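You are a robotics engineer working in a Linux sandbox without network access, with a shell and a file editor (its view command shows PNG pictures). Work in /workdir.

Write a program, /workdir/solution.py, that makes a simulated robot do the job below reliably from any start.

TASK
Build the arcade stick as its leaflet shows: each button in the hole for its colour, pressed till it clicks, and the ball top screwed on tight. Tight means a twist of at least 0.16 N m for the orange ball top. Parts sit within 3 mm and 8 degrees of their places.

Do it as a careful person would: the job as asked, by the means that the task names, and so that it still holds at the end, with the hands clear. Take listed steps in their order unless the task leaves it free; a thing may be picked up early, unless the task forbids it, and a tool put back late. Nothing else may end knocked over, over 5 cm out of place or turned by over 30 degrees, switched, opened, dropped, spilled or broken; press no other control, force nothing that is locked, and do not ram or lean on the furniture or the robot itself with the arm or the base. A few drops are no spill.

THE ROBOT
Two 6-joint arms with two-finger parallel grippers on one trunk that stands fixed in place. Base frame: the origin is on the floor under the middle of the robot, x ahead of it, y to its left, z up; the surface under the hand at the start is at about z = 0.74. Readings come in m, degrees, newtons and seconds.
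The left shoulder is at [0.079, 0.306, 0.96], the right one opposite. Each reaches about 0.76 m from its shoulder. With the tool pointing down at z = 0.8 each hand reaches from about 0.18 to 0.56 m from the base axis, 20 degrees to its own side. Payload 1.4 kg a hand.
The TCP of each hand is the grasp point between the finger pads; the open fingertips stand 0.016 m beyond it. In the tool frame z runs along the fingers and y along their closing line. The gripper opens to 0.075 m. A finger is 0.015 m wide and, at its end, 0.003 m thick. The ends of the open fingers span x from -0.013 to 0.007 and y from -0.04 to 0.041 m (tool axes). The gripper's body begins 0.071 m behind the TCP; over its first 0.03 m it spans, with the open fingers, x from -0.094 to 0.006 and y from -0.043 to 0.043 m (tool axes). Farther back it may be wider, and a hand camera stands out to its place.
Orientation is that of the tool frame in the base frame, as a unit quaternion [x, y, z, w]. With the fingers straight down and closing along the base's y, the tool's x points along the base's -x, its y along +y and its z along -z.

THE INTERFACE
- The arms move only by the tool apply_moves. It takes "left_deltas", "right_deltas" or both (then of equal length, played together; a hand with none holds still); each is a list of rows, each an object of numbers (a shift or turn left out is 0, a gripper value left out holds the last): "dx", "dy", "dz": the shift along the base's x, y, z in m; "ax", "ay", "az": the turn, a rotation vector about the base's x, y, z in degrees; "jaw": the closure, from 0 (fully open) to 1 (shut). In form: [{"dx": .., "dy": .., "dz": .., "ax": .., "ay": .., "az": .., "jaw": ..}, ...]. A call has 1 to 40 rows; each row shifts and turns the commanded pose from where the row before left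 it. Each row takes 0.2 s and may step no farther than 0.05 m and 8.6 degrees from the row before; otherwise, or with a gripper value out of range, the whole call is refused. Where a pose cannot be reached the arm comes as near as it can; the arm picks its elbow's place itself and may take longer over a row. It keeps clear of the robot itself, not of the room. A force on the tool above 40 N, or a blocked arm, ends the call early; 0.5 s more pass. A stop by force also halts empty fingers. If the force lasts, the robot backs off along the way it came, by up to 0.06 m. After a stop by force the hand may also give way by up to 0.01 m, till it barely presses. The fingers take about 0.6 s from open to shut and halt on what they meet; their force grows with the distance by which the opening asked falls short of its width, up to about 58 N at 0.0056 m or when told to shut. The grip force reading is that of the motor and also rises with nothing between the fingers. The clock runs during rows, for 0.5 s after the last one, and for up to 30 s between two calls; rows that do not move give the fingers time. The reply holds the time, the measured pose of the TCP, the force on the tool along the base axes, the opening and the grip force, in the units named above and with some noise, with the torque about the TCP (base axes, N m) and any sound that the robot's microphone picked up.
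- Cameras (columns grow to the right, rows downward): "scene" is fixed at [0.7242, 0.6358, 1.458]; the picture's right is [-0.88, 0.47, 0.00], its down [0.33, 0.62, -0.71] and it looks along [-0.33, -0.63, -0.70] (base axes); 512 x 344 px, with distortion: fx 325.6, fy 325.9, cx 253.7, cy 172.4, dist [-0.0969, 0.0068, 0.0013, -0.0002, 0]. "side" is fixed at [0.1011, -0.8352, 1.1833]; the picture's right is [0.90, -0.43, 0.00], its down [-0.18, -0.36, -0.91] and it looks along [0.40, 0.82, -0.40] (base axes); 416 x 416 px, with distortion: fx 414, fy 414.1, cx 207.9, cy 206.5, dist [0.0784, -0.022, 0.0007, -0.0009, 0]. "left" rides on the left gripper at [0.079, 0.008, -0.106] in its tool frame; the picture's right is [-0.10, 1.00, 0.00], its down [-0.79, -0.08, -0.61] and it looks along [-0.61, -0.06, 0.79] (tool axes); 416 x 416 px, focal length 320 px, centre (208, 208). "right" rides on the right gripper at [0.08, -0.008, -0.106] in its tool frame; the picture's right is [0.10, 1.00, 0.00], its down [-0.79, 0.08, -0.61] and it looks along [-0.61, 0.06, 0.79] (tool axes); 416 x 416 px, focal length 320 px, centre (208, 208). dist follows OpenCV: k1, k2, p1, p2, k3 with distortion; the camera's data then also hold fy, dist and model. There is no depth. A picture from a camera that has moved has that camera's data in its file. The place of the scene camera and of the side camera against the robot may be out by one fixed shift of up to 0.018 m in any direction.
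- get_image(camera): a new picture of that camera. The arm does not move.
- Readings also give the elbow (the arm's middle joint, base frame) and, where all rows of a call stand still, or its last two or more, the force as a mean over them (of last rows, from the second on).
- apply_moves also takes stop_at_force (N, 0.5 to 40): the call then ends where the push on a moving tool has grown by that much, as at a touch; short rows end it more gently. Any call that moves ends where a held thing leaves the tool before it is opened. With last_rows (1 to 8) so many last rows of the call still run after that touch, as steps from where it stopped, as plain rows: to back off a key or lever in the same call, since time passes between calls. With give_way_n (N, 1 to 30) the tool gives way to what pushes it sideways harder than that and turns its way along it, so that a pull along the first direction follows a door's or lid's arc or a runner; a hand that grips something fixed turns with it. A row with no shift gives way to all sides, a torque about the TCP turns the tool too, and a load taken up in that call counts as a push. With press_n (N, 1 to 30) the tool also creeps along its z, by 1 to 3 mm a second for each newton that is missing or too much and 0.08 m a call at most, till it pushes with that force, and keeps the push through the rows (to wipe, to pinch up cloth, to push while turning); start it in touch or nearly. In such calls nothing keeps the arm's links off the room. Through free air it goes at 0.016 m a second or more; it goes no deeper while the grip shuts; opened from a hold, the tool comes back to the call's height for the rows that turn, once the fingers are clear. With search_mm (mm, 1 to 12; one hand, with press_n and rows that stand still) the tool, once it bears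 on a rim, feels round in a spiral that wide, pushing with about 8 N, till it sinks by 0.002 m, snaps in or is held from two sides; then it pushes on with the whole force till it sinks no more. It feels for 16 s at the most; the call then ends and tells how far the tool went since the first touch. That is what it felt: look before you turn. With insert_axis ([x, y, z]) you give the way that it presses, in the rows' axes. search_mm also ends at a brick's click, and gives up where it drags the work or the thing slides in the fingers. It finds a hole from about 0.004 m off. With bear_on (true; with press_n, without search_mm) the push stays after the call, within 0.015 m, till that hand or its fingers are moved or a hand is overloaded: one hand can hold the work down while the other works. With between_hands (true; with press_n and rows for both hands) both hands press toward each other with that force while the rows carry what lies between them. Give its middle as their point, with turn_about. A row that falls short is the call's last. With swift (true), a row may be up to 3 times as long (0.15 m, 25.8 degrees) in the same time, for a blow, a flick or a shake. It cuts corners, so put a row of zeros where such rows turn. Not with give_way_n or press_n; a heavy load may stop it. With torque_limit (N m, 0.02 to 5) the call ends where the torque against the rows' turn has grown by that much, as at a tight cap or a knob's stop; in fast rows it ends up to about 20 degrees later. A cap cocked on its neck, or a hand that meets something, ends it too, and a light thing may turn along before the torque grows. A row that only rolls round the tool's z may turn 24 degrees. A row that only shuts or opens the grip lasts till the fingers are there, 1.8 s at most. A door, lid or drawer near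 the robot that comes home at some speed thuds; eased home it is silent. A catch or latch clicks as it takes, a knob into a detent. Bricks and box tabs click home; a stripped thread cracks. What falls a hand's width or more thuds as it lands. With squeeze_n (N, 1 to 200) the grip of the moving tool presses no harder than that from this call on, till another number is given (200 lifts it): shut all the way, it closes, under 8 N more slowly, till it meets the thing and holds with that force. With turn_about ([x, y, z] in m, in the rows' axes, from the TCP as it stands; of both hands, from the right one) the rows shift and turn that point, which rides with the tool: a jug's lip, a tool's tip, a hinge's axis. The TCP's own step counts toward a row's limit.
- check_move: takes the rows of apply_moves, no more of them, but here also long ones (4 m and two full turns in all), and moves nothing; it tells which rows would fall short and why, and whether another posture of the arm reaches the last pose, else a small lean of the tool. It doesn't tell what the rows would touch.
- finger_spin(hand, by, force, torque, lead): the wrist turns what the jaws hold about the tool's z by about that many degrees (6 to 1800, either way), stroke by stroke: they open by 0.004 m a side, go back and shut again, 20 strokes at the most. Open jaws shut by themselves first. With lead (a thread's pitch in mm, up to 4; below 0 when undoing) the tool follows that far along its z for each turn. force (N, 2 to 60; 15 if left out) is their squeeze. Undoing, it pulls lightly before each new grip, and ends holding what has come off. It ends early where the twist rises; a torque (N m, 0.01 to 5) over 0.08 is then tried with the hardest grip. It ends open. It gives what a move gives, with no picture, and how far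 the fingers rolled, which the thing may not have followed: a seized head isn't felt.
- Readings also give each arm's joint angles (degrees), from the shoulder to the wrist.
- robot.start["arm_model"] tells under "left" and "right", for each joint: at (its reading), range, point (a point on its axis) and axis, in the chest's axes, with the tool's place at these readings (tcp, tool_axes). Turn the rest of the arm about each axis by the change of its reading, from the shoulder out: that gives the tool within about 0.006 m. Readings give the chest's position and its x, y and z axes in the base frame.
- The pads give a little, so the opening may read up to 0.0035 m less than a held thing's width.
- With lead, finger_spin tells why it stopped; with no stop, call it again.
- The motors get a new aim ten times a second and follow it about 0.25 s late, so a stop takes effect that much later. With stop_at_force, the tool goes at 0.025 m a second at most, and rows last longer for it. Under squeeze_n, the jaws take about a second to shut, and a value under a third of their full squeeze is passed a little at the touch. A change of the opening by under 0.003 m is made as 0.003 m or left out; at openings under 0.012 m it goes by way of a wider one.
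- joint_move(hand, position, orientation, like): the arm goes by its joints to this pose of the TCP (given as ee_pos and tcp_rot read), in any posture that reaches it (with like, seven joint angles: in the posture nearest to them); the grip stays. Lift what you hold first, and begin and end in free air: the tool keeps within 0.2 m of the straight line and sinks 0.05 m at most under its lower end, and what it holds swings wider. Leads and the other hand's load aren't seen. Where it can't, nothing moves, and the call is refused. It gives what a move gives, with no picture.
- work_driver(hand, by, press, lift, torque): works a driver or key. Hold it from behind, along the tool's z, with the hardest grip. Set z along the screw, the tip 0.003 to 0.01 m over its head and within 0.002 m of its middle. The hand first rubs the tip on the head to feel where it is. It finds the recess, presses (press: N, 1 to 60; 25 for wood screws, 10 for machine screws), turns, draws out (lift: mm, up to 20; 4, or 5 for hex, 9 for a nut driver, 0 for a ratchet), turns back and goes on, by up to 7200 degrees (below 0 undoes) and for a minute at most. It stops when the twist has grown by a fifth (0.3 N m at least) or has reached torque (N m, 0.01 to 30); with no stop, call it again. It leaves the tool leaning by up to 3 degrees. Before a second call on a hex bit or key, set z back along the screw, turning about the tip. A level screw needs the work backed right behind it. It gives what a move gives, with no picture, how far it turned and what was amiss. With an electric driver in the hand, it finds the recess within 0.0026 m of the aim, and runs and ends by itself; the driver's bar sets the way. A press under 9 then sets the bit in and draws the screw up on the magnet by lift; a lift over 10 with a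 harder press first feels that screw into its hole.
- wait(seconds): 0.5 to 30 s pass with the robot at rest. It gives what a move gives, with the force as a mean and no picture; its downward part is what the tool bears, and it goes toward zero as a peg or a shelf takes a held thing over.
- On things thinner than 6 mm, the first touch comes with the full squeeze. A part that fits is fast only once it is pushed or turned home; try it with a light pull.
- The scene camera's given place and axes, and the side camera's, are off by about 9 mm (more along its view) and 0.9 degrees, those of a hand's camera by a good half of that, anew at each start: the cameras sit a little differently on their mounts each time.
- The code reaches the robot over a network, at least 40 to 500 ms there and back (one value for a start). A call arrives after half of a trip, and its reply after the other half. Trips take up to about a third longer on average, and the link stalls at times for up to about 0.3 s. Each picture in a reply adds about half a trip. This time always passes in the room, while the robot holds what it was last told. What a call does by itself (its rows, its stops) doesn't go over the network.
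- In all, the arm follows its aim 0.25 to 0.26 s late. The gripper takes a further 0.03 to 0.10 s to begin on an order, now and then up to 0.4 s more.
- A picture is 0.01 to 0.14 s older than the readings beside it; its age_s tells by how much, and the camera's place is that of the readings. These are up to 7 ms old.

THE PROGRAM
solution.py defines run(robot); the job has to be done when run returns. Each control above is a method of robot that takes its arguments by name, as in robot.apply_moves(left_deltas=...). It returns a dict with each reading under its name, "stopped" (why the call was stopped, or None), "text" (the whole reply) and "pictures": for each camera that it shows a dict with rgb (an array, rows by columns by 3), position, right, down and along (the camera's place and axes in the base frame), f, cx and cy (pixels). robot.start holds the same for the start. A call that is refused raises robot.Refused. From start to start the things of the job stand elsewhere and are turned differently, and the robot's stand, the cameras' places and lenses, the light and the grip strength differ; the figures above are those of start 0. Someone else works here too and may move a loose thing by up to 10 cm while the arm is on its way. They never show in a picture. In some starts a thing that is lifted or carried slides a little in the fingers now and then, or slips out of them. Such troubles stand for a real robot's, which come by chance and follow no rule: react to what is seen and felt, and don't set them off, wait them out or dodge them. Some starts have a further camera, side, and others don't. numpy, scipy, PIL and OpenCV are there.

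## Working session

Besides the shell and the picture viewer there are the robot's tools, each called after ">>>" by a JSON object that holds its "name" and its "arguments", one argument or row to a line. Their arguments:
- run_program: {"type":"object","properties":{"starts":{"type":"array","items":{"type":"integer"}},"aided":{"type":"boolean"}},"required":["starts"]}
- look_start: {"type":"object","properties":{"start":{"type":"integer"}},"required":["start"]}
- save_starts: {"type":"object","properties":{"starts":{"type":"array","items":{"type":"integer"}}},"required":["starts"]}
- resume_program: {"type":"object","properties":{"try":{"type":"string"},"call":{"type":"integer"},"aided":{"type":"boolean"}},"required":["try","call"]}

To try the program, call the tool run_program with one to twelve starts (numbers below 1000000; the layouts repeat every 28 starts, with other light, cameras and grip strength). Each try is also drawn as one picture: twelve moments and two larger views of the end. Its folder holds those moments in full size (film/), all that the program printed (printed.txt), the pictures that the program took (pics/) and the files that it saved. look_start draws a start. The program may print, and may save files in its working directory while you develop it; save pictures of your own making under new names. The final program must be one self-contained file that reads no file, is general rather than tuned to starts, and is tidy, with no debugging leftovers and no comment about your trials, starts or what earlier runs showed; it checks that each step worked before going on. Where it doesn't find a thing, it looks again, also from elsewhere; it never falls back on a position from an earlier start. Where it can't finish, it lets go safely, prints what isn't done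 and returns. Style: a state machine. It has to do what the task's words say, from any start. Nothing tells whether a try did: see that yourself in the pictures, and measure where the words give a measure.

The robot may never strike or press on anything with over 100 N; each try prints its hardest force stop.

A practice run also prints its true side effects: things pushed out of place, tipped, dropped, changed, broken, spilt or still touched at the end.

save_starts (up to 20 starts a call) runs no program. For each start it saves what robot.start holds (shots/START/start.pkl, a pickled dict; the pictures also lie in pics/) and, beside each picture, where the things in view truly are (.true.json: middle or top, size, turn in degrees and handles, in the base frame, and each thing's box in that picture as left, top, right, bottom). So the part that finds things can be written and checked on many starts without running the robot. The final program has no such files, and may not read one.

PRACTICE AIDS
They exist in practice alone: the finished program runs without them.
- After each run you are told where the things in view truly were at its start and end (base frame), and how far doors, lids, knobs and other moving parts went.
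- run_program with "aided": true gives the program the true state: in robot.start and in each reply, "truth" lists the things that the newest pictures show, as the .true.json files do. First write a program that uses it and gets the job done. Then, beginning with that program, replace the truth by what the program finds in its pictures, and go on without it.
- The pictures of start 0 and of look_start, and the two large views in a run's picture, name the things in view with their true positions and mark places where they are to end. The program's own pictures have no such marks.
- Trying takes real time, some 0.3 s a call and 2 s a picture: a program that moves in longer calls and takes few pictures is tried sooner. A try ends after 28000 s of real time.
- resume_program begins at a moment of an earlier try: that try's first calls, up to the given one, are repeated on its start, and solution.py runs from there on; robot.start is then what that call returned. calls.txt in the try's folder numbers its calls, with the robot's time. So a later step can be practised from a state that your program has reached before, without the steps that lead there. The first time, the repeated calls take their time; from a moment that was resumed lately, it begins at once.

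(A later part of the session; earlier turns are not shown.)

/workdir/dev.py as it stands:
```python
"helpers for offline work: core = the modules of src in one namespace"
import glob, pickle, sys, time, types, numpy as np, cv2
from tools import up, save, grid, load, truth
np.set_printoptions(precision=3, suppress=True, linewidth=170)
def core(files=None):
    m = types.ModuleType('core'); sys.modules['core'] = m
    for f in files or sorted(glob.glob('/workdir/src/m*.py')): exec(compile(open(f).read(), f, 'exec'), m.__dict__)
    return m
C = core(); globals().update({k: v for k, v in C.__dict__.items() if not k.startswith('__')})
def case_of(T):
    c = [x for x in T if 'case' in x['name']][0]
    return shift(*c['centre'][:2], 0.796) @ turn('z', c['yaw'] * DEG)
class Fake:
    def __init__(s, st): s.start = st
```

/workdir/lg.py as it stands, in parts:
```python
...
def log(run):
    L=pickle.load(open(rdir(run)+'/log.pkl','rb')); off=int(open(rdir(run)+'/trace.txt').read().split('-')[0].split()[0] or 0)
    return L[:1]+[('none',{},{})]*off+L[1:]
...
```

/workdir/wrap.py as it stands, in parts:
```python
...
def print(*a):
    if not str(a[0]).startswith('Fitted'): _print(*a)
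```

```bash
cd /workdir && cat src/m5_hand.py
```

```text
# ---------------------------------------------------------------------------------------------
# What a hand can do

class Setback(Exception):
    """Something did not go as planned."""


HARDEST = 200              # N; asks for the gripper's full force
HELD_UP = 8                # N; an upward force that tells of something under the hand
STILL = np.zeros(6)
PROBE = 10 * MM            # how far a part is sent past a rim, to tell whether it follows
FEELING = 0.5              # N; the push with which a part feels its way in, for each mm of rubbing
TWIST = 0.8 * DEG          # of the palm rest as it feels for its pegs, for each mm of rubbing
FINGERTIP = 16 * MM        # beyond the TCP
BALL_OPENING = BALL.width + 20 * MM
BALL_TORQUE = 0.3          # N m; well above the 0.16 that make the ball tight
MOST_BALL_TURNS = 7
SHAFT_OPENING = 32 * MM
DRAG_GIVE = 7 * MM         # by which the hand falls behind its readings as it slides the case
DRAG_LIFT = 0.3            # the upward share of that pull, which eases the case's feet

# By how much a part may have slid and turned in the fingers, how many poses are tried for that,
# and the edge score that it takes to believe it.
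SLIPS = (0, 0, 30, 0), (3 * MM, 2.5 * DEG, 45, 0.1), (3 * MM, 10 * DEG, 90, 0.22)


class Hand:
    """An arm at work on the bench. The part that it holds has its guess in the tool's frame."""

    def __init__(self, arm, bench):
        self.arm, self.bench = arm, bench
        self.part, self.parked, self.tours = None, False, 0
        self.target = None         # the tool's pose at the work that it last set out for

    # -- getting about

    def look(self):
        reply = self.arm.link.call('get_image', camera=self.arm.side)
        return View(reply['pictures'][self.arm.side], self.arm)

    def balls(self, opening=None):
        balls = hand_balls(self.arm, max(self.arm.opening, opening or 0))
        if self.part:
            points = carry(self.part.guess.pose, self.part.shape.hull())
            balls = np.vstack([balls, np.c_[points, np.zeros(len(points))]])
        return balls

    def expect(self, stopped):
        if stopped:
            raise Setback(f'the {self.arm.side} arm {stopped}')

    def travel(self, pose, opening=None):
        arm, self.parked = self.arm, False
        arm.get_in_step()
        for margin in (18 * MM, 8 * MM):
            path = find_path(arm, arm.q, arm.joints_for(pose), self.balls(opening),
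                             self.bench.solids(), margin)
            if path is not None:
                break
        else:
            raise Setback(f'the {arm.side} arm finds no free way')
        self.expect(arm.follow(path, opening=opening))
        if not is_near(arm.command, arm.reading, 25 * MM, 6 * DEG):
            arm.in_step = False
            raise Setback(f'the {arm.side} arm falls short')

    def come_above(self, tool, opening=None, height=HOVER):
        self.target = tool
        self.travel(shift(*way_up(tool) * height) @ tool, opening)

    def way_out(self, height):
        """Joint readings that lift the tool as far as the arm reaches; where the robot's body is
        in the way, they draw it back along the fingers."""
        arm, pose, paths = self.arm, self.arm.pose, []
        for way in (way_up(pose), unit(UP - pose[:3, 2]), -pose[:3, 2]):
            q = arm.joints_for(rigid(np.eye(3), np.linspace(0, height, 6)[:, None] * way) @ pose)
            q = q[:max(np.cumprod(arm.slack(q) > 0).sum(), 2)]
            paths.append((clearance(arm, q[1:], self.balls(), ROBOT_BODY, 0).min(), q))
        return max(paths, key=lambda path: min(path[0], -2 * MM))[1]

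    def rise(self, height=HOVER):
        self.expect(self.arm.follow(self.way_out(height)))

    def station(self, heading, reach, height, pitch):
        """A pose of the tool round the arm's base; the heading counts toward the arm's own side."""
        heading *= np.sign(self.arm.chain.base[1]) * DEG
        place = self.arm.chain.base + [reach * np.cos(heading), reach * np.sin(heading), height]
        return tool_pose(place, heading, pitch * DEG)

    def park(self):
        if not self.parked:
            self.travel(self.station(60, 0.24, 1.0, 0))
            self.parked = True

    def views_from(self, poses):
        """Looks from those of the poses that the hand can get to."""
        for pose in poses:
            try:
                self.travel(pose, None if self.part else FULL_OPENING)
            except Setback:
                continue
            yield self.look()

    def views_of(self, target, nearest, count):
        self.tours += 1
        return self.views_from(vantages(self.arm, self.balls(FULL_OPENING), self.bench.solids(),
                                        target, nearest, count, self.tours))

    def survey(self, swing):
        """Looks all round from high up; swing (degrees) turns the whole tour."""
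        rounds = (0.25, 0.95, -17), (0.24, 1.03, 6), (0.41, 0.97, 12)
        return self.views_from(self.station(heading + swing, *pose)
                               for k, pose in enumerate(rounds)
                               for heading in range(100 - 12 * k, -55, -35)[::(-1) ** k])

    def get_clear(self):
        """Lifts the hand off what it may touch, with its part if it still holds that freely."""
        if self.part and (self.has_lost() or self.part.shape is BALL and self.is_caught()):
            self.part = None
        if not self.part:
            self.arm.grip(self.arm.opening + FINGER_ROOM * (self.arm.read('grip_force') > 2))
        self.arm.follow(self.way_out(np.clip(TABLE + 0.16 - self.arm.pose[2, 3], 0, 0.08)))

    # -- taking and leaving parts

    def watch(self, part, drift):
        """Measures a loose part anew; the camera may have drifted by these steps (columns)."""
        points = carry(part.guess.pose, part.shape.hull())
        view = unobstructed(self.look(), self.bench, points, part)
        drift = transfer(view.eye, part.guess.pose[:3, 3]) @ drift
        part.guess = part.guess.widened(drift * np.repeat([[1], [0]], 3, 0))
        if part.shape is not REST and view.shows(view.project(points), 2, BY_THING).mean() < 0.6:
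            return
        fit = fit_part(view, part.shape, part.guess)
        outline = carry(fit.seen, part.shape.hull())
        coloured = has_colour(view, outline, LOOKS[part.name][0], 'wood')
        if fit.merit < (0.3 if part.shape is REST else 0.15 if coloured else 0.27):
            self.bench.loose.remove(part)
            raise Setback(f'the {part.name} is not where it was seen')
        part.guess = fit

    def take(self, part, tool):
        arm, shape = self.arm, part.shape
        grasp, up = invert(part.guess.pose) @ tool, way_up(tool)
        self.come_above(tool, shape.width + FINGER_ROOM)
        self.watch(part, np.c_[arm.doubt(arm.q), columns(3 * MM, 3 * MM, 0, 0, 0, 0)])
        for height in (18 * MM, 0, 0, 0, 0):
            target = shift(*up * height) @ part.guess.pose @ grasp
            if length(target[:3, 3] - arm.pose[:3, 3]) > 2 * MM:
                self.expect(arm.descend(target, up if height else UP))
                self.watch(part, arm.play(arm.q))
            if arm.read('wrist_force')[2] > HELD_UP:
                break
        if length((part.guess.pose @ grasp - arm.pose)[:3, 3]) > 7 * MM:
            raise Setback(f'the hand does not get at the {part.name}')
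        self.bench.loose.remove(part)
        self.expect(arm.grip(0, squeeze_n=HARDEST))
        if not shape.width / 2 < arm.opening < shape.width + (4 if shape is REST else 2) * MM:
            raise Setback(f'the fingers have missed the {part.name}')
        inside = squared(shape, part.guess.carried(invert(arm.pose)))
        self.part = Part(part.name, shape, loosened(shape, inside, 0.6 * MM, DEG))
        self.rise()

    def has_lost(self):
        return self.arm.opening < self.part.shape.width / 2

    def held_in(self, view, blind=False):
        """The held part as the view shows it; failing that and if blind, as it is thought to be."""
        part, shape = self.part, self.part.shape
        if self.has_lost():
            raise Setback(f'the {part.name} has slipped out')
        fits, merits = [], []
        for slide, tilt, draws, handicap in SLIPS:
            guess = loosened(shape, part.guess, slide, tilt).carried(view.tool)
            fits.append(fit_part(view, shape, guess, draws))
            merits.append(fits[-1].merit - handicap)
        best = np.argmax(merits)
        if fits[best].score < 0.2:
            if blind:
                return part.guess.carried(view.tool)
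            raise Setback(f'the {part.name} cannot be made out in the fingers')
        if best:
            part.guess = loosened(shape, fits[best].carried(invert(view.tool)), 0.6 * MM, DEG)
        return fits[best]

    def try_other_foot(self):
        """Takes another side of the held ball for the one with the hole, which may lie hidden."""
        guess = self.part.guess
        pitch = 45 * DEG * (tilt_of(guess.pose) > np.pi - 22 * DEG)
        turned = invert(tool_pose(np.zeros(3), 0, pitch))
        guess.pose = shift(*self.part.place) @ turned @ shift(*-BALL.middle)

    def let_go(self):
        part, self.part = self.part, None
        self.expect(self.arm.grip(part.shape.width + FINGER_ROOM))
        self.rise()

    def lay_down(self):
        """Lowers the part on to whatever is under it, and lets go."""
        self.arm.descend(shift(z=TABLE - self.arm.pose[2, 3]) @ self.arm.pose, stop_at_force=5)
        self.let_go()

    def set_down(self, tool):
        """Sets the part on the table, where it would be with the tool at this pose."""
        arm, part = self.arm, self.part
        spot = tool @ part.guess.pose
        self.come_above(tool)
        view = self.look()
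        inside = invert(view.tool) @ self.held_in(view, blind=True).pose
        self.expect(arm.descend(shift(z=-3 * MM) @ spot @ invert(inside)))
        left = displaced(spot, step_between(spot, arm.pose @ inside) * [1, 1, 0, 0, 0, 1])
        guess = Guess(left, columns(MM, MM, 0.5 * MM, 0, 0, 2 * DEG * (part.shape is REST)))
        upright = carry(left, part.shape.hull())[:, 2].max() > TABLE + REST.half[0]
        steady = upright or part.shape not in (BALL, REST) and tilt_of(left) < DEG
        self.bench.loose.append(Part(part.name, part.shape, guess, studied=steady))
        self.let_go()

    # -- fitting parts

    def aim(self, step):
        """Looks at the held part and the case. Returns the tool's pose, as a function of the
        part's height, that has the part above its seat."""
        view = self.look()
        held = self.held_in(view)
        case = case_in(view.without([carry(held.seen, step.shape.hull())]), self.bench)
        if case is None or case.sought > 30 and case.share < 0.5:
            raise Setback('the case is not where it was seen')
        likes = step.seat(case.pose, 0) @ step.shape.likes
        seat = likes[(likes[:, :3, :3] * held.pose[:3, :3]).sum((1, 2)).argmax()]
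        if step.shape is not REST:
            seat = seat @ turn('z', bearing((invert(seat) @ held.pose)[:3, 0]))
        tool = seat @ invert(held.pose) @ view.tool
        q = self.arm.joints_for(shift(z=step.release) @ tool)[None]
        if self.arm.slack(q) < 0 or clearance(self.arm, q, hand_balls(self.arm, self.arm.opening),
                                              self.bench.solids()) < -3 * MM:
            raise Setback(f'the {step.name} has shifted too far in the fingers')
        return lambda height: shift(z=height) @ tool

    def feel_in(self, tool_at, rim, widths):
        """Lowers the part on to a rim and, if need be, rubs it about there. True once past it."""
        arm, rows, inside = self.arm, np.arange(1, 41), self.part.guess.pose
        past = tool_at(rim - PROBE / 3)[2, 3]
        for width in widths:
            if width:
                swell = width * np.sin(rows * np.pi / 40)
                spiral = swell * MM * np.exp(2j * np.pi * rows / 7 + 1j * width)
                twists = swell * TWIST * (self.part.shape is REST) * np.sin(2 * np.pi * rows / 11)
                poses = tool_at(rim) @ inside @ turn('z', twists) @ invert(inside)
                poses = shift(spiral.real, spiral.imag) @ poses
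                self.expect(arm.bear(poses, -FEELING * width * UP))
            self.expect(arm.descend(tool_at(rim - PROBE)))
            if arm.pose[2, 3] < past:
                return True
            if width == widths[0]:
                past = min(past, arm.pose[2, 3] - PROBE / 4)
        return False

    def is_caught(self):
        """Whether the held part stays where it is under a light pull."""
        before = self.arm.pose
        self.expect(self.arm.go(shift(z=12 * MM) @ before, stride=3 * MM))
        return self.arm.pose[2, 3] - before[2, 3] < 4 * MM

    def insert(self, step, tool):
        """Puts the part into its seat, where it would be let go with the tool at this pose."""
        arm, top = self.arm, step.rims[0]
        above = shift(z=top - step.release) @ tool
        self.come_above(tool, height=top - step.release + 25 * MM)
        for widths in ((0, 3, 4.5), (0, 4, 6), (0, 5, 7)):
            self.expect(arm.descend(shift(z=12 * MM) @ above))
            tool_at = self.aim(step)
            past = all(self.feel_in(tool_at, rim, widths[step.shape is REST:]) for rim in step.rims)
            if past or step.shape is BALL and self.is_caught():
                self.expect(arm.descend(tool_at(step.release)))
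                return self.let_go()
            above = tool_at(top)
            self.expect(arm.go(shift(z=22 * MM) @ above, stride=5 * MM))
        raise Setback(f'the {step.name} does not go in')

    def press(self, tool):
        """Presses with the shut fingers, harder and harder. True once something has clicked."""
        arm = self.arm
        lowest_edge = np.clip(35 * MM * tool[2, 0], -6 * MM, 6 * MM)
        tool = tool @ shift(x=lowest_edge)
        self.come_above(tool, 0, 20 * MM)
        self.expect(arm.descend(tool))
        arm.link.sounds.clear()
        for force in (15, 21, 28):
            ramp = force * np.r_[np.linspace(0, 1, 8), 1, 1, 0.6, 0.3, 0]
            self.expect(arm.bear(np.tile(tool, (len(ramp), 1, 1)), -ramp[:, None] * UP))
            if clicked := any('snap' in sound or 'click' in sound for sound in arm.link.sounds):
                break
        self.rise(35 * MM)
        return clicked

    def come_to(self, tool, opening):
        """Goes down to a pose that is meant against the case; returns the correction needed."""
        self.come_above(tool, opening)
        case = case_in(self.look(), self.bench)
        if case is None or case.sought > 30 and case.share < 0.5:
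            raise Setback('the case is not where it was seen')
        correction = case.pose @ invert(self.bench.case)
        self.expect(self.arm.descend(correction @ tool))
        return correction

    def screw(self, stroke):
        """Turns the ball, stroke by stroke, till its twist stops two strokes in a row early on."""
        arm, reached, turned, stops = self.arm, len(stroke) // 2, 0, 0
        stroke = arm.joints_for(self.come_to(stroke[reached], BALL_OPENING) @ stroke)
        while stops < 2:
            if turned > MOST_BALL_TURNS * 360 * DEG:
                raise Setback('the ball top does not get tight')
            arm.get_in_step()
            self.expect(arm.follow(stroke[:reached + 1:2][::-1], swing=8.3 * DEG))
            self.expect(arm.rows([STILL], opening=0, squeeze_n=HARDEST))
            if abs(arm.opening - BALL.width) > 6 * MM:
                raise Setback('the fingers have missed the ball top')
            stopped = arm.follow(stroke, torque_limit=BALL_TORQUE) or ''
            reached = length(stroke - arm.q).argmin()
            arm.grip(BALL_OPENING)
            if 'torque' not in stopped and 'left the tool' not in stopped:
                self.expect(stopped)
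            stops = stops + 1 if 'torque' in stopped and reached * HEADING_STEP < 40 * DEG else 0
            turned += max(reached * HEADING_STEP, 40 * DEG)
        self.rise()

    def drag(self, tool, way):
        """Slides the case over the table by its shaft, pulling harder till it has come along."""
        arm = self.arm
        self.come_to(tool, SHAFT_OPENING)
        self.expect(arm.grip(0, squeeze_n=HARDEST))
        if not 3 * MM < arm.opening < 17 * MM:
            raise Setback('the fingers have missed the shaft')
        start, way = arm.pose, way + DRAG_GIVE * unit(way)
        for force in np.arange(0, 20, 1.5):
            pull = force * (unit(way) + DRAG_LIFT * UP)
            self.expect(arm.bear((shift(*way) @ start)[None], pull, stride=3 * MM))
            if (arm.pose - start)[:3, 3] @ unit(way) > length(way) - 2 * MM:
                break
        self.expect(arm.grip(SHAFT_OPENING))
        self.rise()


def squared(shape, inside):
    """The guess at a part in the tool's frame, once the pads have centred and squared it."""
    middle, rotation = carry(inside.pose, shape.middle[None])[0], inside.pose[:3, :3]
    across = rotation @ unit(rotation[1] * shape.faces)
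    swing = np.r_[0, -middle[1], 0, np.cross(across, [0, 1, 0])]
    swing = transfer(middle, inside.pose[:3, 3]) @ swing
    return Guess(displaced(inside.pose, swing), inside.doubt * np.c_[[1, 0, 1, 1, 1, 1]])


def loosened(shape, inside, slide, tilt):
    """The guess at a held part that may have slid between the pads and turned about their line."""
    pivot = transfer(carry(inside.pose, shape.middle[None])[0], inside.pose[:3, 3])
    return inside.widened(columns(slide, min(slide, 0.3 * MM), slide, 0, 0, 0),
                          pivot @ columns(0, 0, 0, min(tilt, DEG / 2), tilt, min(tilt, DEG / 2)))
```

```bash
cd /workdir && python3 lg.py calls 075_start313 415 447 | cut -c1-220; python3 lg.py fits 075_start313 410 474
```

```text
415 l 10 d [ -2.5  -3.9 -22.7]  p [567.3 137.3 765.6] F [-0.9, -0.2, 0.1] Tz -0.01 w 54.0
416 get_image
417 l 2 d [ 1.6 -1.3  2.2]  p [568.9 135.8 766.7] F [-3.3, 1.3, 0.4] Tz 0.01 w 54.0
418 get_image
419 l 1 d [0.  0.7 1.5]  p [570.2 136.5 767.1] F [0.8, -0.6, -0.8] Tz 0.01 w 54.0
420 l 1 d [0. 0. 0.] jaw 1.00 p [569.4 136.6 765.5] F [-0.1, -0.3, 0.2] Tz 0.02 w 38.9
421 l 6 d [ 0.2  5.4 48.5]  p [566.1 139.6 809.7] F [1.4, -0.4, -0.7] Tz 0.03 w 38.9
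422 l 40 d [-113.4  -90.8   60.6]  p [455.5  51.2 872.7] F [-0.3, 0.6, 1.2] Tz 0.03 w 38.9
423 l 19 d [ 20.7 -90.  -10.5]  p [474.7 -40.8 866.2] F [-0.5, 1.4, -0.3] Tz -0.01 w 38.9
424 l 6 d [  1.6   1.1 -13.9]  p [476.9 -39.1 852.7] F [-0.2, 0.2, 0.2] Tz 0.0 w 38.9
425 get_image
426 l 9 d [  5.8   1.1 -22.1]  p [484.  -38.9 841.3] F [-0.9, -1.1, 3.8] Tz -0.01 w 38.9
427 l 40 d [-4.8  1.   3.9]  p [481.8 -37.6 840.5] F [-0.5, -0.4, 0.6] Tz -0.01 w 38.9
428 l 4 d [ 0.9 -0.4 -9.9]  p [482.  -37.8 839.6] F [-1.4, -0.7, 5.7] Tz 0.02 w 38.9
429 l 40 d [-2.8  1.2  6.3]  p [481.5 -37.4 839.9] F [-0.3, -0.9, 2.5] Tz -0.02 w 38.1
430 l 4 d [ 1.2 -0.6 -9.3]  p [482.4 -37.5 839.1] F [-1.5, 1.1, 4.8] Tz -0.04 w 38.1
431 l 9 d [ 4.7 -1.5 42.3]  p [482.1 -38.4 861. ] F [-2.5, 1.5, -1.3] Tz -0.01 w 38.1
432 l 4 d [ 0.8  0.6 -8.4]  p [483.5 -36.6 854. ] F [0.9, -2.3, 0.4] Tz 0.02 w 38.1
433 get_image
434 l 10 d [  0.2  -0.6 -23.3]  p [484.1 -38.6 841. ] F [-0.7, -0.5, 2.7] Tz 0.0 w 38.1
435 l 40 d [-5.2  2.6 -0.1]  p [482.7 -37.6 840.2] F [-0.9, 0.0, 2.9] Tz -0.01 w 38.1
436 l 4 d [ 1.   0.4 -9.5]  p [483.2 -37.5 839.2] F [0.2, -1.1, 5.1] Tz 0.0 w 38.1
437 l 40 d [-3.6  0.7  4.6]  p [482.2 -37.2 839.6] F [-0.2, 1.2, 3.4] Tz 0.01 w 38.1
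438 l 4 d [ 1.5  0.  -8.9]  p [482.5 -37.1 839.2] F [-0.2, -0.1, 6.4] Tz -0.02 w 38.1
439 l 10 d [ 6.3 -3.  45.7]  p [482.5 -36.5 860.2] F [1.9, -2.4, -0.2] Tz -0.01 w 38.1
440 l 3 d [ 1.4 -0.5 -7.5]  p [483.9 -37.5 854.2] F [1.7, -2.6, 0.5] Tz 0.0 w 38.1
441 get_image
442 l 10 d [ -0.2   0.4 -23.7]  p [484.8 -38.4 841.4] F [-0.4, -0.4, 2.8] Tz 0.0 w 38.1
443 l 40 d [-7.6  2.6 -3.3]  p [482.1 -37.5 839.4] F [-1.4, 1.9, 0.4] Tz 0.02 w 38.1
444 l 4 d [ 1.6  0.4 -8.9]  p [483.2 -37.  839.1] F [-1.0, 0.1, 5.7] Tz -0.02 w 38.1
445 l 40 d [-4.2  0.7  4.1]  p [482.1 -37.6 839.3] F [-0.1, 0.2, 1.9] Tz -0.02 w 38.1
446 l 4 d [ 1.6  0.5 -8.8]  p [483.  -37.2 838.9] F [-1.8, 0.9, 5.4] Tz 0.02 w 38.1
447 l 10 d [ 7.5 -4.  47.9]  p [483.6 -36.7 860.5] F [2.4, -2.8, 0.1] Tz 0.04 w 38.1
```

View /workdir/v/a.png

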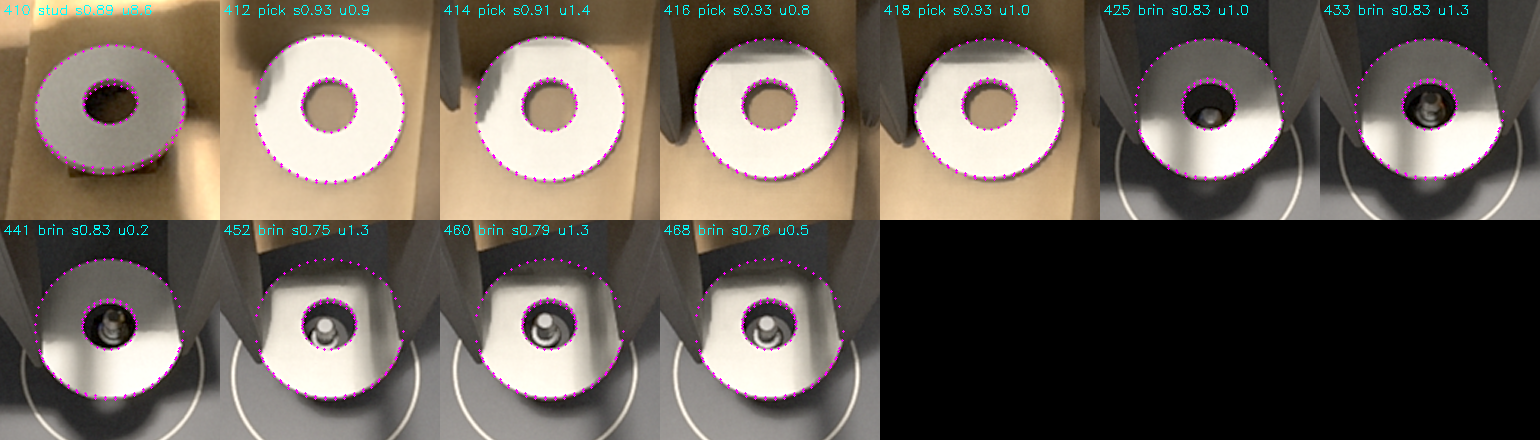

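```bash
cd /workdir && cat src/m2b_parts.py
```

```text
# -- the parts; each has its origin in the middle of its foot, and z up

INNER_WEIGHT = 0.3      # of an edge within a part's outline, which shade may wipe out


class Shape:
    """What the parts' shapes share: how they can be held, and which poses of them look alike."""

    stands, lies = (0.0,), ()      # the tilts at which it rests on an end, and on its side
    leans = ()                     # the yaws and tilts (degrees) at which it may lean on something
    slants = np.zeros(1)           # by which the pads may be out of level as they take it

    def __init__(self, width, height, grip, holds, pitches, spins, reversible=False):
        """A hold is a place along the part's x, its x and z on the tool (all mm), and a cost."""
        self.width, self.height, self.middle, self.reversible = width, height, grip * UP, reversible
        self.grasps = np.array([
            tool_pose([along * MM, 0, grip], 0, pitch) @ shift(-x * MM, 0, -z * MM)
            for along, x, z, _ in holds for pitch in pitches * DEG])
        self.grasp_costs = np.repeat([hold[-1] for hold in holds], len(pitches))
        self.head = self           # what shows of it once it is fitted
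        self.likes = turn('z', np.linspace(0, 2 * np.pi, spins, endpoint=False))
        if reversible:
            self.likes = np.vstack([self.likes, shift(z=height) @ turn('y', np.pi) @ self.likes])

    def resting(self, pose, level):
        """The pose, raised or lowered till the part lies on a level, or one for each point."""
        return shift(z=(level - carry(pose, self.hull())[..., 2]).max(-1)) @ pose

    def lying(self, place, yaw, tilt, level):
        """The pose in which the part lies on a level, with its middle above a place."""
        middle = shift(*place) @ turn('z', yaw) @ turn('y', tilt)
        return self.resting(middle @ shift(z=-self.height / 2), level)


class Turned(Shape):
    """A part that is round about its z, given by its outline from the foot up (r, z in mm)."""

    faces = (1, 1, 0)              # the axes that span the directions in which pads can lie on it

    def __init__(self, outline, grip, bore=0.0, smooth=()):
        self.outline, self.bore = np.array(outline, float) * MM, bore * MM
        self.radius, height = self.outline.max(0)
        holds = [(0, 0, 9, 0), (0, 0, 12, 2), (0, 0, 14.5, 5), (0, 5, 15, 9)]
        pitches = np.r_[-180:180:5, 52.5, 56.5, 57.8, 59, 60.8, 61.6, 63]
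        super().__init__(2 * self.radius, height, grip * MM, holds, pitches, 24, bore > 0)
        rims = [circle(r, z, max(int(r * 2.4 / MM), 24))
                for r, z in [*self.outline, (self.bore, 0), (self.bore, height)] if r > MM]
        sharp = np.concatenate([np.full(len(rim), k not in smooth) for k, rim in enumerate(rims)])
        self.rims = np.vstack(rims), unit(np.cross(UP, np.vstack(rims))), sharp

    def solids(self, pose):
        return [drum(pose, max(r0, r1), z0, z1)
                for (r0, z0), (r1, z1) in zip(self.outline, self.outline[1:]) if z1 - z0 > MM / 2]

    def hull(self):
        return np.vstack([circle(r, z, 16) for r, z in self.outline])

    def blocks(self, points, directions):
        """Whether the part lies in the way from each point along its direction."""
        way = points[:, None] + directions[:, None] * np.geomspace(0.7, 45, 30)[:, None] * MM
        radius, heights = length(way[..., :2]), self.outline[:, 1]
        outer = np.interp(way[..., 2], heights + 1e-9 * np.arange(len(heights)), self.outline[:, 0],
                          left=0, right=0)
        return ((radius < outer - 0.05 * MM) & (radius > self.bore + 0.05 * MM)).any(1)

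    def edges(self, eye):
        """Points, tangents and weights of the edges seen from a place in the part's frame."""
        points, tangents, sharp = self.rims
        for (r0, z0), (r1, z1) in zip(self.outline, self.outline[1:]):
            if r0 == r1 and z1 - z0 > 3 * MM and length(eye[:2]) > 1.5 * r0:
                heights = np.linspace(z0 + MM, z1 - MM, int((z1 - z0) / (2 * MM)))
                angles = bearing(eye) + np.array([-1, 1]) * np.arccos(r0 / length(eye[:2]))
                sides = np.array([(r0 * np.cos(a), r0 * np.sin(a), z)
                                  for a in angles for z in heights])
                points, tangents = np.vstack([points, sides]), np.vstack([tangents, 0 * sides + UP])
                sharp = np.r_[sharp, np.ones(len(sides), bool)]
        toward = unit(eye - points)
        inner = self.blocks(points, -toward)
        seen = ~self.blocks(points, toward) & (sharp | ~inner)
        return points[seen], tangents[seen], np.where(inner, INNER_WEIGHT, 1)[seen]


class Ball(Turned):
    """A ball with a flat round its threaded hole."""

    faces = (1, 1, 1)

    def __init__(self, radius, middle):
        angles = np.r_[np.arcsin(-middle / radius), np.arange(-45, 91, 15) * DEG]
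        super().__init__(np.c_[radius * np.cos(angles), middle + radius * np.sin(angles)], middle)

    def edges(self, eye):
        toward = eye - self.middle
        sine = self.radius / length(toward)
        frame = Rotation.align_vectors([toward], [UP])[0].as_matrix()
        limb = circle(self.radius * np.sqrt(1 - sine ** 2), self.radius * sine, 60)
        return limb @ frame.T + self.middle, unit(np.cross(UP, limb)) @ frame.T, np.ones(60)


class Bar(Shape):
    """A block that is held across its y, given by its sizes and the rounding of its top (mm)."""

    faces, slants = (0, 1, 0), np.array([0, -3, 3, -6, 6, -9, 9]) * DEG

    def __init__(self, sizes, rounding):
        self.half, self.rounding = np.array(sizes) * MM / 2, rounding * MM
        holds = [(along, 0, 12, (along / 30) ** 2) for along in range(-90, 91, 15)]
        super().__init__(*2 * self.half[1:], self.half[2], holds, np.arange(-180, 180, 5), 2)

    def solids(self, pose):
        return [Solid(pose @ shift(z=self.half[2]), tuple(self.half))]

    def hull(self):
        x, y, z = self.half
        return np.array(list(itertools.product(np.linspace(-x, x, 12), (-y, y), (0, 2 * z))))

    def edges(self, eye):
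        """Only the outline: the rounded edges within it do not show."""
        points, tangents, eye = [], [], eye - self.half[2] * UP
        for axis, across in enumerate(([1, 2], [0, 2], [0, 1])):
            count = int(np.clip(self.half[axis] / (1.5 * MM), 4, 40))
            for signs in itertools.product((-1, 1), repeat=2):
                rounding = self.rounding * (axis == 2 or signs[1] > 0)
                middle = (self.half[across] - rounding) * signs
                toward = (eye[across] - middle) @ [1, 1j]
                grazing = np.arccos(min(rounding / abs(toward), 1))
                angles = np.angle(toward) + np.array([-grazing, grazing])
                normals = np.c_[np.cos(angles), np.sin(angles)]
                for normal in normals[(normals * signs > 0).all(1)]:
                    line = np.zeros((count, 3))
                    line[:, across] = middle + rounding * normal
                    line[:, axis] = np.linspace(-1, 1, count) * (self.half[axis] - self.rounding)
                    points.append(line + self.half[2] * UP)
                    tangents.append(np.tile(np.eye(3)[axis], (count, 1)))
        points = np.vstack(points)
        return points, np.vstack(tangents), np.ones(len(points))


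def button_shape(body, flange, cap):
    head = [(flange, 21), (flange, 23.8), (cap, 25.6), (cap, 29.9), (cap / 2, 32.2), (0, 33)]
    shape = Turned([(body, 0), (body, 21)] + head, grip=22.5, smooth=(1, 6))
    shape.head = Turned(head, grip=22.5, smooth=(4,))
    shape.stands, shape.lies = (0.0, np.pi), (np.arctan2(21, flange - body),)
    return shape


BIG_BUTTON = button_shape(14.25, 17.05, 12.55)
SMALL_BUTTON = button_shape(11.5, 13.9, 9.5)
BUTTONS = BIG_BUTTON, SMALL_BUTTON
COVER = Turned([(7.05, 0), (7.05, 31.2)], grip=23, bore=4.8)
COVER.lies = (np.pi / 2,)
WASHER = Turned([(21.1, 0), (21.1, 2.5)], grip=1.25, bore=7.8)
WASHER.leans = list(itertools.product(range(0, 360, 45), (15, 35)))
BALL = Ball(17.5, 15.5)
REST = Bar((220, 40, 17), 5)
REST.leans = [(0, tilt) for tilt in range(-24, 25, 6)]

# The washer comes on a board, lying on two rails that run along the board's x.
BOARD = Bar((124, 112, 4), 0.5)
RAILS_HALF, RAILS_HEIGHT, RAILS_PLACE = np.array([16.5, 12]) * MM, 14 * MM, 28 * MM


def edge_field(view):
    """For each pixel, the direction (as a doubled angle) and the clearness of its colour edge."""
    if view.field is None:
        smooth = cv2.GaussianBlur(view.rgb, (0, 0), 0.8)
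        across, down = (cv2.Sobel(smooth, cv2.CV_32F, *order) / 8 for order in ((1, 0), (0, 1)))
        power = (across ** 2 + down ** 2).sum(2)
        floor = 4 * np.median(power) + (0.025 * smooth.mean(2)) ** 2
        field = np.dstack([(across ** 2 - down ** 2).sum(2), 2 * (across * down).sum(2)])
        view.field = field / (power + floor)[..., None]
    return view.field


def seen_edges(view, shape, pose):
    """The part's edges that the view shows: points on the part, pixels, normals and weights."""
    points, tangents, weights = shape.edges(carry(invert(pose), view.eye[None])[0])
    places = carry(pose, points)
    pixels, normals = normals_of(view, places, tangents @ pose[:3, :3].T)
    seen = view.shows(pixels, 2)
    if view.arm:
        local = carry(invert(view.tool), places)
        seen |= ((abs(local[:, 1]) < view.opening / 2 + 2 * MM) & view.shows(pixels, 2, BY_THING)
                 & (pixels[:, 1] < 0.8 * view.size[1]))
    return points[seen], pixels[seen], normals[seen], weights[seen]


def doubled(normals):
    return np.c_[normals[:, 0] ** 2 - normals[:, 1] ** 2, 2 * normals[:, 0] * normals[:, 1]]


def edge_score(view, shape, pose):
    """How well (up to 1) the picture bears out the part's edges."""
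    _, pixels, normals, weights = seen_edges(view, shape, pose)
    if len(pixels) < 8:
        return 0.0
    field = sample(edge_field(view), pixels[None], cv2.INTER_LINEAR)[0]
    return float((field * doubled(normals)).sum(1) @ weights / (weights.sum() + 3))


def lock_on_part(view, shape, guess, draws):
    """Tries poses of a part within the guess; returns those whose edges best meet the picture's."""
    origin, doubt = guess.pose[:3, 3], guess.doubt
    along = unit(origin - view.eye)
    across = doubt[:3] - np.outer(along, along @ doubt[:3])
    spread = np.linalg.norm(across, 2) * view.focal[0] / length(origin - view.eye)
    slide = int(np.clip(3 * spread, 2, 45))
    field = np.pad(edge_field(view), [(slide, slide)] * 2 + [(0, 0)])
    windows = np.lib.stride_tricks.sliding_window_view(field, (2 * slide + 1,) * 2, (0, 1))
    offsets = np.arange(-slide, slide + 1)
    far = 0.008 * (offsets[:, None] ** 2 + offsets ** 2) / max(spread, 1) ** 2
    steps = np.random.default_rng(0).normal(size=(draws, doubt.shape[1])) * 1.2
    steps[0] = 0
    results = []
    for step, pose in zip(steps, displaced(guess.pose, steps @ doubt.T)):
        pose[:3, 3] = origin + along * ((pose[:3, 3] - origin) @ along)
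        points, tangents, weights = shape.edges(carry(invert(pose), view.eye[None])[0])
        pixels, normals = normals_of(view, carry(pose, points), tangents @ pose[:3, :3].T)
        inside = view.frames(pixels, 0)
        if inside.sum() < 8:
            continue
        u, v = np.rint(pixels[inside]).astype(int).T
        pattern = doubled(normals[inside]) * weights[inside, None] / (weights[inside].sum() + 3)
        score = np.einsum('nkij,nk->ij', windows[v, u], pattern.astype(np.float32))
        score = score - far - 0.002 * (step ** 2).sum()
        row, column = np.unravel_index(score.argmax(), score.shape)
        middle = pixels[inside].mean(0)
        old, new = view.rays([middle, middle + [column - slide, row - slide]])
        reach = length(carry(pose, points[inside]) - view.eye).mean()
        results.append((score.max(), shift(*(new - old) * reach) @ pose))
    return best_of(results, min(1 + draws // 15, 3))


def edge_finder(shape):
    def find_edges(view, pose, reach):
        points, pixels, normals, _ = seen_edges(view, shape, pose)
        if not len(points):
            return Edges(points, pixels, normals, 0)
        offsets = np.arange(-reach - 1.5, reach + 1.51, 0.5)
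        values = profiles(view.rgb, pixels, normals, offsets)
        steps = length(values[:, 4:] - values[:, :-4])
        offsets = offsets[2:-2]
        summit = (steps >= np.roll(steps, 1, 1)) & (steps >= np.roll(steps, -1, 1))
        summit[:, [0, -1]] = False
        best = (steps * summit * np.exp(-0.7 * (offsets / reach) ** 2)).argmax(1)
        _, offset = peaks(steps * (abs(offsets - offsets[best, None]) < 0.6), offsets)
        found = pixels + offset[:, None] * normals
        field = sample(edge_field(view), found[None], cv2.INTER_LINEAR)[0]
        good = summit.any(1) & ((field * doubled(normals)).sum(1) > 0.25)
        return Edges(points[good], found[good], normals[good], len(good))
    return find_edges


def fit_part(view, shape, guess, draws=30, blur=np.zeros((6, 0))):
    """The pose of a part that is expected within the guess, with its edge score.

    The columns of blur are steps by which the camera's own pose makes the part seem off. Besides,
    a part's distance is told by its size, which glare and softness make look a little off.
    """
    farther = (guess.pose[:3, 3] - view.eye) * 0.35 * MM / max(shape.width, shape.height)
    blur = Guess(guess.pose, np.r_[farther, 0, 0, 0][:, None]).widened(blur).doubt
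    starts = lock_on_part(view, shape, guess.widened(blur), draws) or [guess.pose]
    fits = [fit_model([view], guess, edge_finder(shape), (2.5, 2, 1.5, 1.5), start, blur)
            for start in starts]
    for fit in fits:
        fit.score = edge_score(view, shape, fit.seen)
    return max(fits, key=lambda fit: fit.merit)
```

```bash
cd /workdir && cat > t153.py <<'E'
from lg import *
L=log('075_start313')
for i in list(range(418,476))+list(range(499,509)):
    n,k,r=L[i]
    t=r.get('truth')
    if not t: continue
    if i==418: print(type(t), json.dumps(t,default=str)[:1500])
    break
E
python3 t153.py; cat src/m1_arm.py | sed -n 150,333p
```

```text
<class 'list'> [{"name": "grey arcade stick case", "centre": [0.465, -0.13, 0.789], "size": [0.3, 0.2, 0.098], "yaw": -90.0, "tilt": 0, "foot_top_z": [0.74, 0.838]}, {"name": "black shaft cover", "centre": [0.48, -0.035, 0.811], "size": [0.014, 0.014, 0.031], "yaw": 167.0, "tilt": 0, "foot_top_z": [0.796, 0.827]}, {"name": "white dust washer", "centre": [0.567, 0.138, 0.755], "size": [0.042, 0.042, 0.002], "yaw": -95.0, "tilt": 0, "foot_top_z": [0.754, 0.756]}, {"name": "wooden palm rest", "centre": [0.593, 0.346, 0.748], "size": [0.22, 0.04, 0.017], "yaw": -98.0, "tilt": 0, "foot_top_z": [0.74, 0.757]}, {"name": "red arcade button", "centre": [0.487, -0.125, 0.791], "size": [0.034, 0.034, 0.033], "yaw": 156.0, "tilt": 0, "foot_top_z": [0.774, 0.807]}, {"name": "yellow arcade button", "centre": [0.499, -0.166, 0.791], "size": [0.034, 0.034, 0.033], "yaw": 59.0, "tilt": 0, "foot_top_z": [0.774, 0.807]}, {"name": "green arcade button", "centre": [0.499, -0.207, 0.791], "size": [0.034, 0.034, 0.033], "yaw": -131.0, "tilt": 0, "foot_top_z": [0.774, 0.807]}, {"name": "blue arcade button", "centre": [0.457, -0.166, 0.791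], "size": [0.034, 0.034, 0.033], "yaw": -110.0, "tilt": 0, "foot_top_z": [0.774, 0.807]}, {"name": "green arcade button", "centre": [0.445, -0.125, 0.791], "size": [0.034, 0.034, 0.033], "yaw": -109.0, "tilt": 0, "foot_top_z": [0.774, 0.807]}, {"name": "blue arcade button", "centre": [0.491, -0.248, 0.791], "size": [0.034, 0.034, 0.033], "yaw": 96.0, "tilt": 0, "foot_top_z": [0.7
        fold = fold + strained * self.strain(q, base) ** 2 / (4 * np.maximum(fold, 0.005))
        return base @ self.chain.forward(self.chain.refolded(q, fold))

    def joints_for(self, pose):
        """The joint readings at which the tool truly has the pose."""
        base = self.base_pose(self.errors)
        wanted = self.chain.inverse(invert(base) @ pose)
        fold, strain = self.chain.fold(wanted), self.strain(wanted, base)
        fold = (fold + np.sqrt(np.maximum(fold ** 2 - strain ** 2, 0))) / 2
        wanted = self.chain.refolded(wanted, fold)
        q = wanted - self.errors[OFFSETS]
        for _ in range(2):
            q = q + wanted - self.bent(q, self.errors)
        return q

    def slack(self, q):
        bent = self.bent(q, self.errors)
        farthest = 2 * np.arccos(1 - self.strain(bent, self.base_pose(self.errors)) / 2)
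        bend = bent[..., 2] - self.chain.straight - np.maximum(farthest, 10 * DEG)
        return np.minimum(self.chain.slack(q), bend / 2)

    def mount(self, errors=None):
        return displaced(self.given_mount, (self.errors if errors is None else errors)[..., MOUNT])

    def camera(self, q, errors=None):
        return self.true_pose(q, errors) @ self.mount(errors)

    def play(self, q):
        """Steps of the camera (as columns) that the error model cannot foresee."""
        camera, tool = self.camera(q)[:3, 3], self.true_pose(q)[:3, 3]
        stretch = np.r_[self.true_pose(q, strained=1.25)[:3, 3] - tool, 0, 0, 0]
        return np.c_[transfer(tool, camera) * UNMODELLED, stretch,
                     transfer(self.chain.base, camera)[:, 5] * BACKLASH]

    def doubt(self, q):
        """Steps of the camera (as columns) that span all that is unknown about its pose."""
        trials = self.camera(q, self.errors + 0.1 * self.error_spread.T)
        return np.c_[10 * step_between(self.camera(q), trials).T, self.play(q)]

    def calibrate(self, case, case_spread):
        """Fits the errors to the sightings of case and fingers; returns the case's pose."""
        q = np.array([s.q for s in self.sightings])
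        seen = case @ np.array([s.camera for s in self.sightings])
        weights = np.array([np.linalg.inv(np.linalg.cholesky(s.noise)) for s in self.sightings])
        spread = np.r_[ERROR_SPREAD, case_spread]
        mean = np.r_[ERROR_MEAN, np.zeros(6)]

        def misfits(x):
            x = x * spread + mean
            moved = displaced(case, x[:, None, 22:]) @ invert(case) @ seen
            steps = step_between(moved, self.camera(q, x[:, None, :22]))
            steps = (weights @ steps[..., None])[..., 0]
            if self.finger_fit is None:
                return steps
            mount, weight = self.finger_fit
            fingers = step_between(mount, self.mount(x[:, :22])) @ weight.T
            return np.concatenate([steps, fingers[:, None]], 1)

        x = np.zeros(len(mean))
        for tolerance in (1e4, 1e4, 100, 30, 30, 30):
            trials = misfits(x + 1e-3 * np.eye(len(x) + 1, len(x), -1))
            trust = 1 / np.sqrt(1 + (trials[0] ** 2).sum(-1, keepdims=True) / tolerance)
            slope = ((trials[1:] - trials[0]) * trust / 1e-3).reshape(len(x), -1)
            information = slope @ slope.T + np.eye(len(x))
            x = x - np.linalg.solve(information, slope @ (trials[0] * trust).ravel() + x)
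        self.errors = (x * spread + mean)[:22]
        self.error_spread = ERROR_SPREAD[:, None] * np.linalg.cholesky(
            np.linalg.inv(information)[:22, :22])
        self.misfits = length(trials[0])
        self.calibrated = (self.misfits < 4).sum() > max(5, 0.7 * len(self.misfits))
        return displaced(case, x[22:] * case_spread)

    # -- readings

    def read(self, name):
        return self.link.state[f'{self.side}_{name}']

    @property
    def reading(self):
        return rigid(Rotation.from_quat(self.read('tcp_rot')).as_matrix(), self.read('ee_pos'))

    @property
    def q(self):
        return self.chain.inverse(self.reading)

    @property
    def pose(self):
        return self.true_pose(self.q)

    @property
    def opening(self):
        return self.read('gripper_width')

    # -- motion

    def rows(self, steps, opening=None, **options):
        """Plays steps of the commanded pose; returns why they were stopped, if they were.

        The robot rounds each row, so what is lost in one is made up in the next.
        """
        rows, wanted, command = [], self.command, self.command
        for step in steps:
            wanted = displaced(wanted, step)
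            reachable = self.chain.forward(self.chain.inverse(wanted, LEAST_BEND))
            row = np.rint(step_between(command, reachable) / ROW_UNITS / ROW_GRAIN) * ROW_GRAIN
            command = displaced(command, row * ROW_UNITS)
            rows.append(dict(zip(('dx', 'dy', 'dz', 'ax', 'ay', 'az'), row.round(4).tolist())))
        if opening is not None:
            rows[0]['jaw'] = float(np.clip(1 - opening / FULL_OPENING, 0, 1))
        for first in range(0, len(rows), 40):
            reply = self.link.call('apply_moves', **{f'{self.side}_deltas': rows[first:first + 40]},
                                   **options)
            stopped = reply['stopped'] or 'out of reach' in reply['text'] and 'falls short'
            if stopped:
                self.command, self.in_step = self.reading, False
                return stopped
        self.command = command
        return None

    def get_in_step(self):
        """In free air, makes the robot's commanded pose and the one kept here the same again."""
        if not self.in_step:
            self.command = self.reading
            self.link.call('joint_move', hand=self.side, position=self.read('ee_pos'),
                           orientation=self.read('tcp_rot'), like=self.read('joint angles'))
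            self.in_step = True

    def follow(self, path, stride=40 * MM, swing=7 * DEG, **options):
        """Goes through the joint readings of the path."""
        steps, last = [], self.command
        for pose in self.chain.forward(np.atleast_2d(path)):
            step = step_between(last, pose)
            count = int(max(length(step[:3]) / stride, length(step[3:]) / swing)) + 1
            steps += [step / count] * count
            last = pose
        return self.rows(steps, **options)

    def go(self, pose, **options):
        """Commands a pose nearby; friction leaves the tool a little short of it."""
        return self.follow(self.joints_for(pose), **options)

    def descend(self, pose, up=UP, **options):
        """Goes on down slowly, first on to the line that leads up from the pose. The tool keeps
        its lag, so it ends at the pose."""
        step = step_between(self.reading, self.chain.forward(self.joints_for(pose)))
        count = max(int(abs(step[2]) / (2.5 * MM)), 1) + 1
        level = step - np.r_[up * step[2] / up[2], 0, 0, 0]
        early = min(count, int(max(length(level[:3]) / (2 * MM), length(level[3:]) / DEG)) + 1)
        steps = [(step - level) / count + level * (k < early) / early for k in range(count)]
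        return self.rows(steps, **options)

    def bear(self, poses, forces, **options):
        """Goes through poses at which the tool is held up, and pushes there with the forces."""
        q = self.joints_for(poses)
        nudged = self.chain.forward(q[:, None] + 1e-4 * np.eye(6))[..., :3, 3]
        levers = (nudged - self.chain.forward(q)[:, None, :3, 3]) / 1e-4
        torques = (levers @ np.asarray(forces)[..., None])[..., 0]
        return self.follow(q + torques / STIFFNESS, **options)

    def grip(self, opening, **options):
        """Works the fingers where the tool is, with no pull left in the joints."""
        lag = step_between(self.command, self.reading)
        count = int(max(length(lag[:3]) / (30 * MM), length(lag[3:]) / (7 * DEG))) + 1
        self.rows([lag / count] * count)
        return self.rows([np.zeros(6)], opening=opening, **options)


ROW_UNITS = np.array([1, 1, 1, DEG, DEG, DEG])
ROW_GRAIN = np.repeat([1e-4, 0.01], 3)
FULL_OPENING = 75 * MM


class Link:
    """The robot, with its newest readings and what its microphone has picked up."""

    def __init__(self, robot):
        self.robot, self.state, self.sounds = robot, dict(robot.start), []

    def call(self, name, **arguments):
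        reply = getattr(self.robot, name)(**arguments)
        self.state.update(reply)
        if reply.get('heard'):
            self.sounds.append(str(reply['heard']))
        return reply
```

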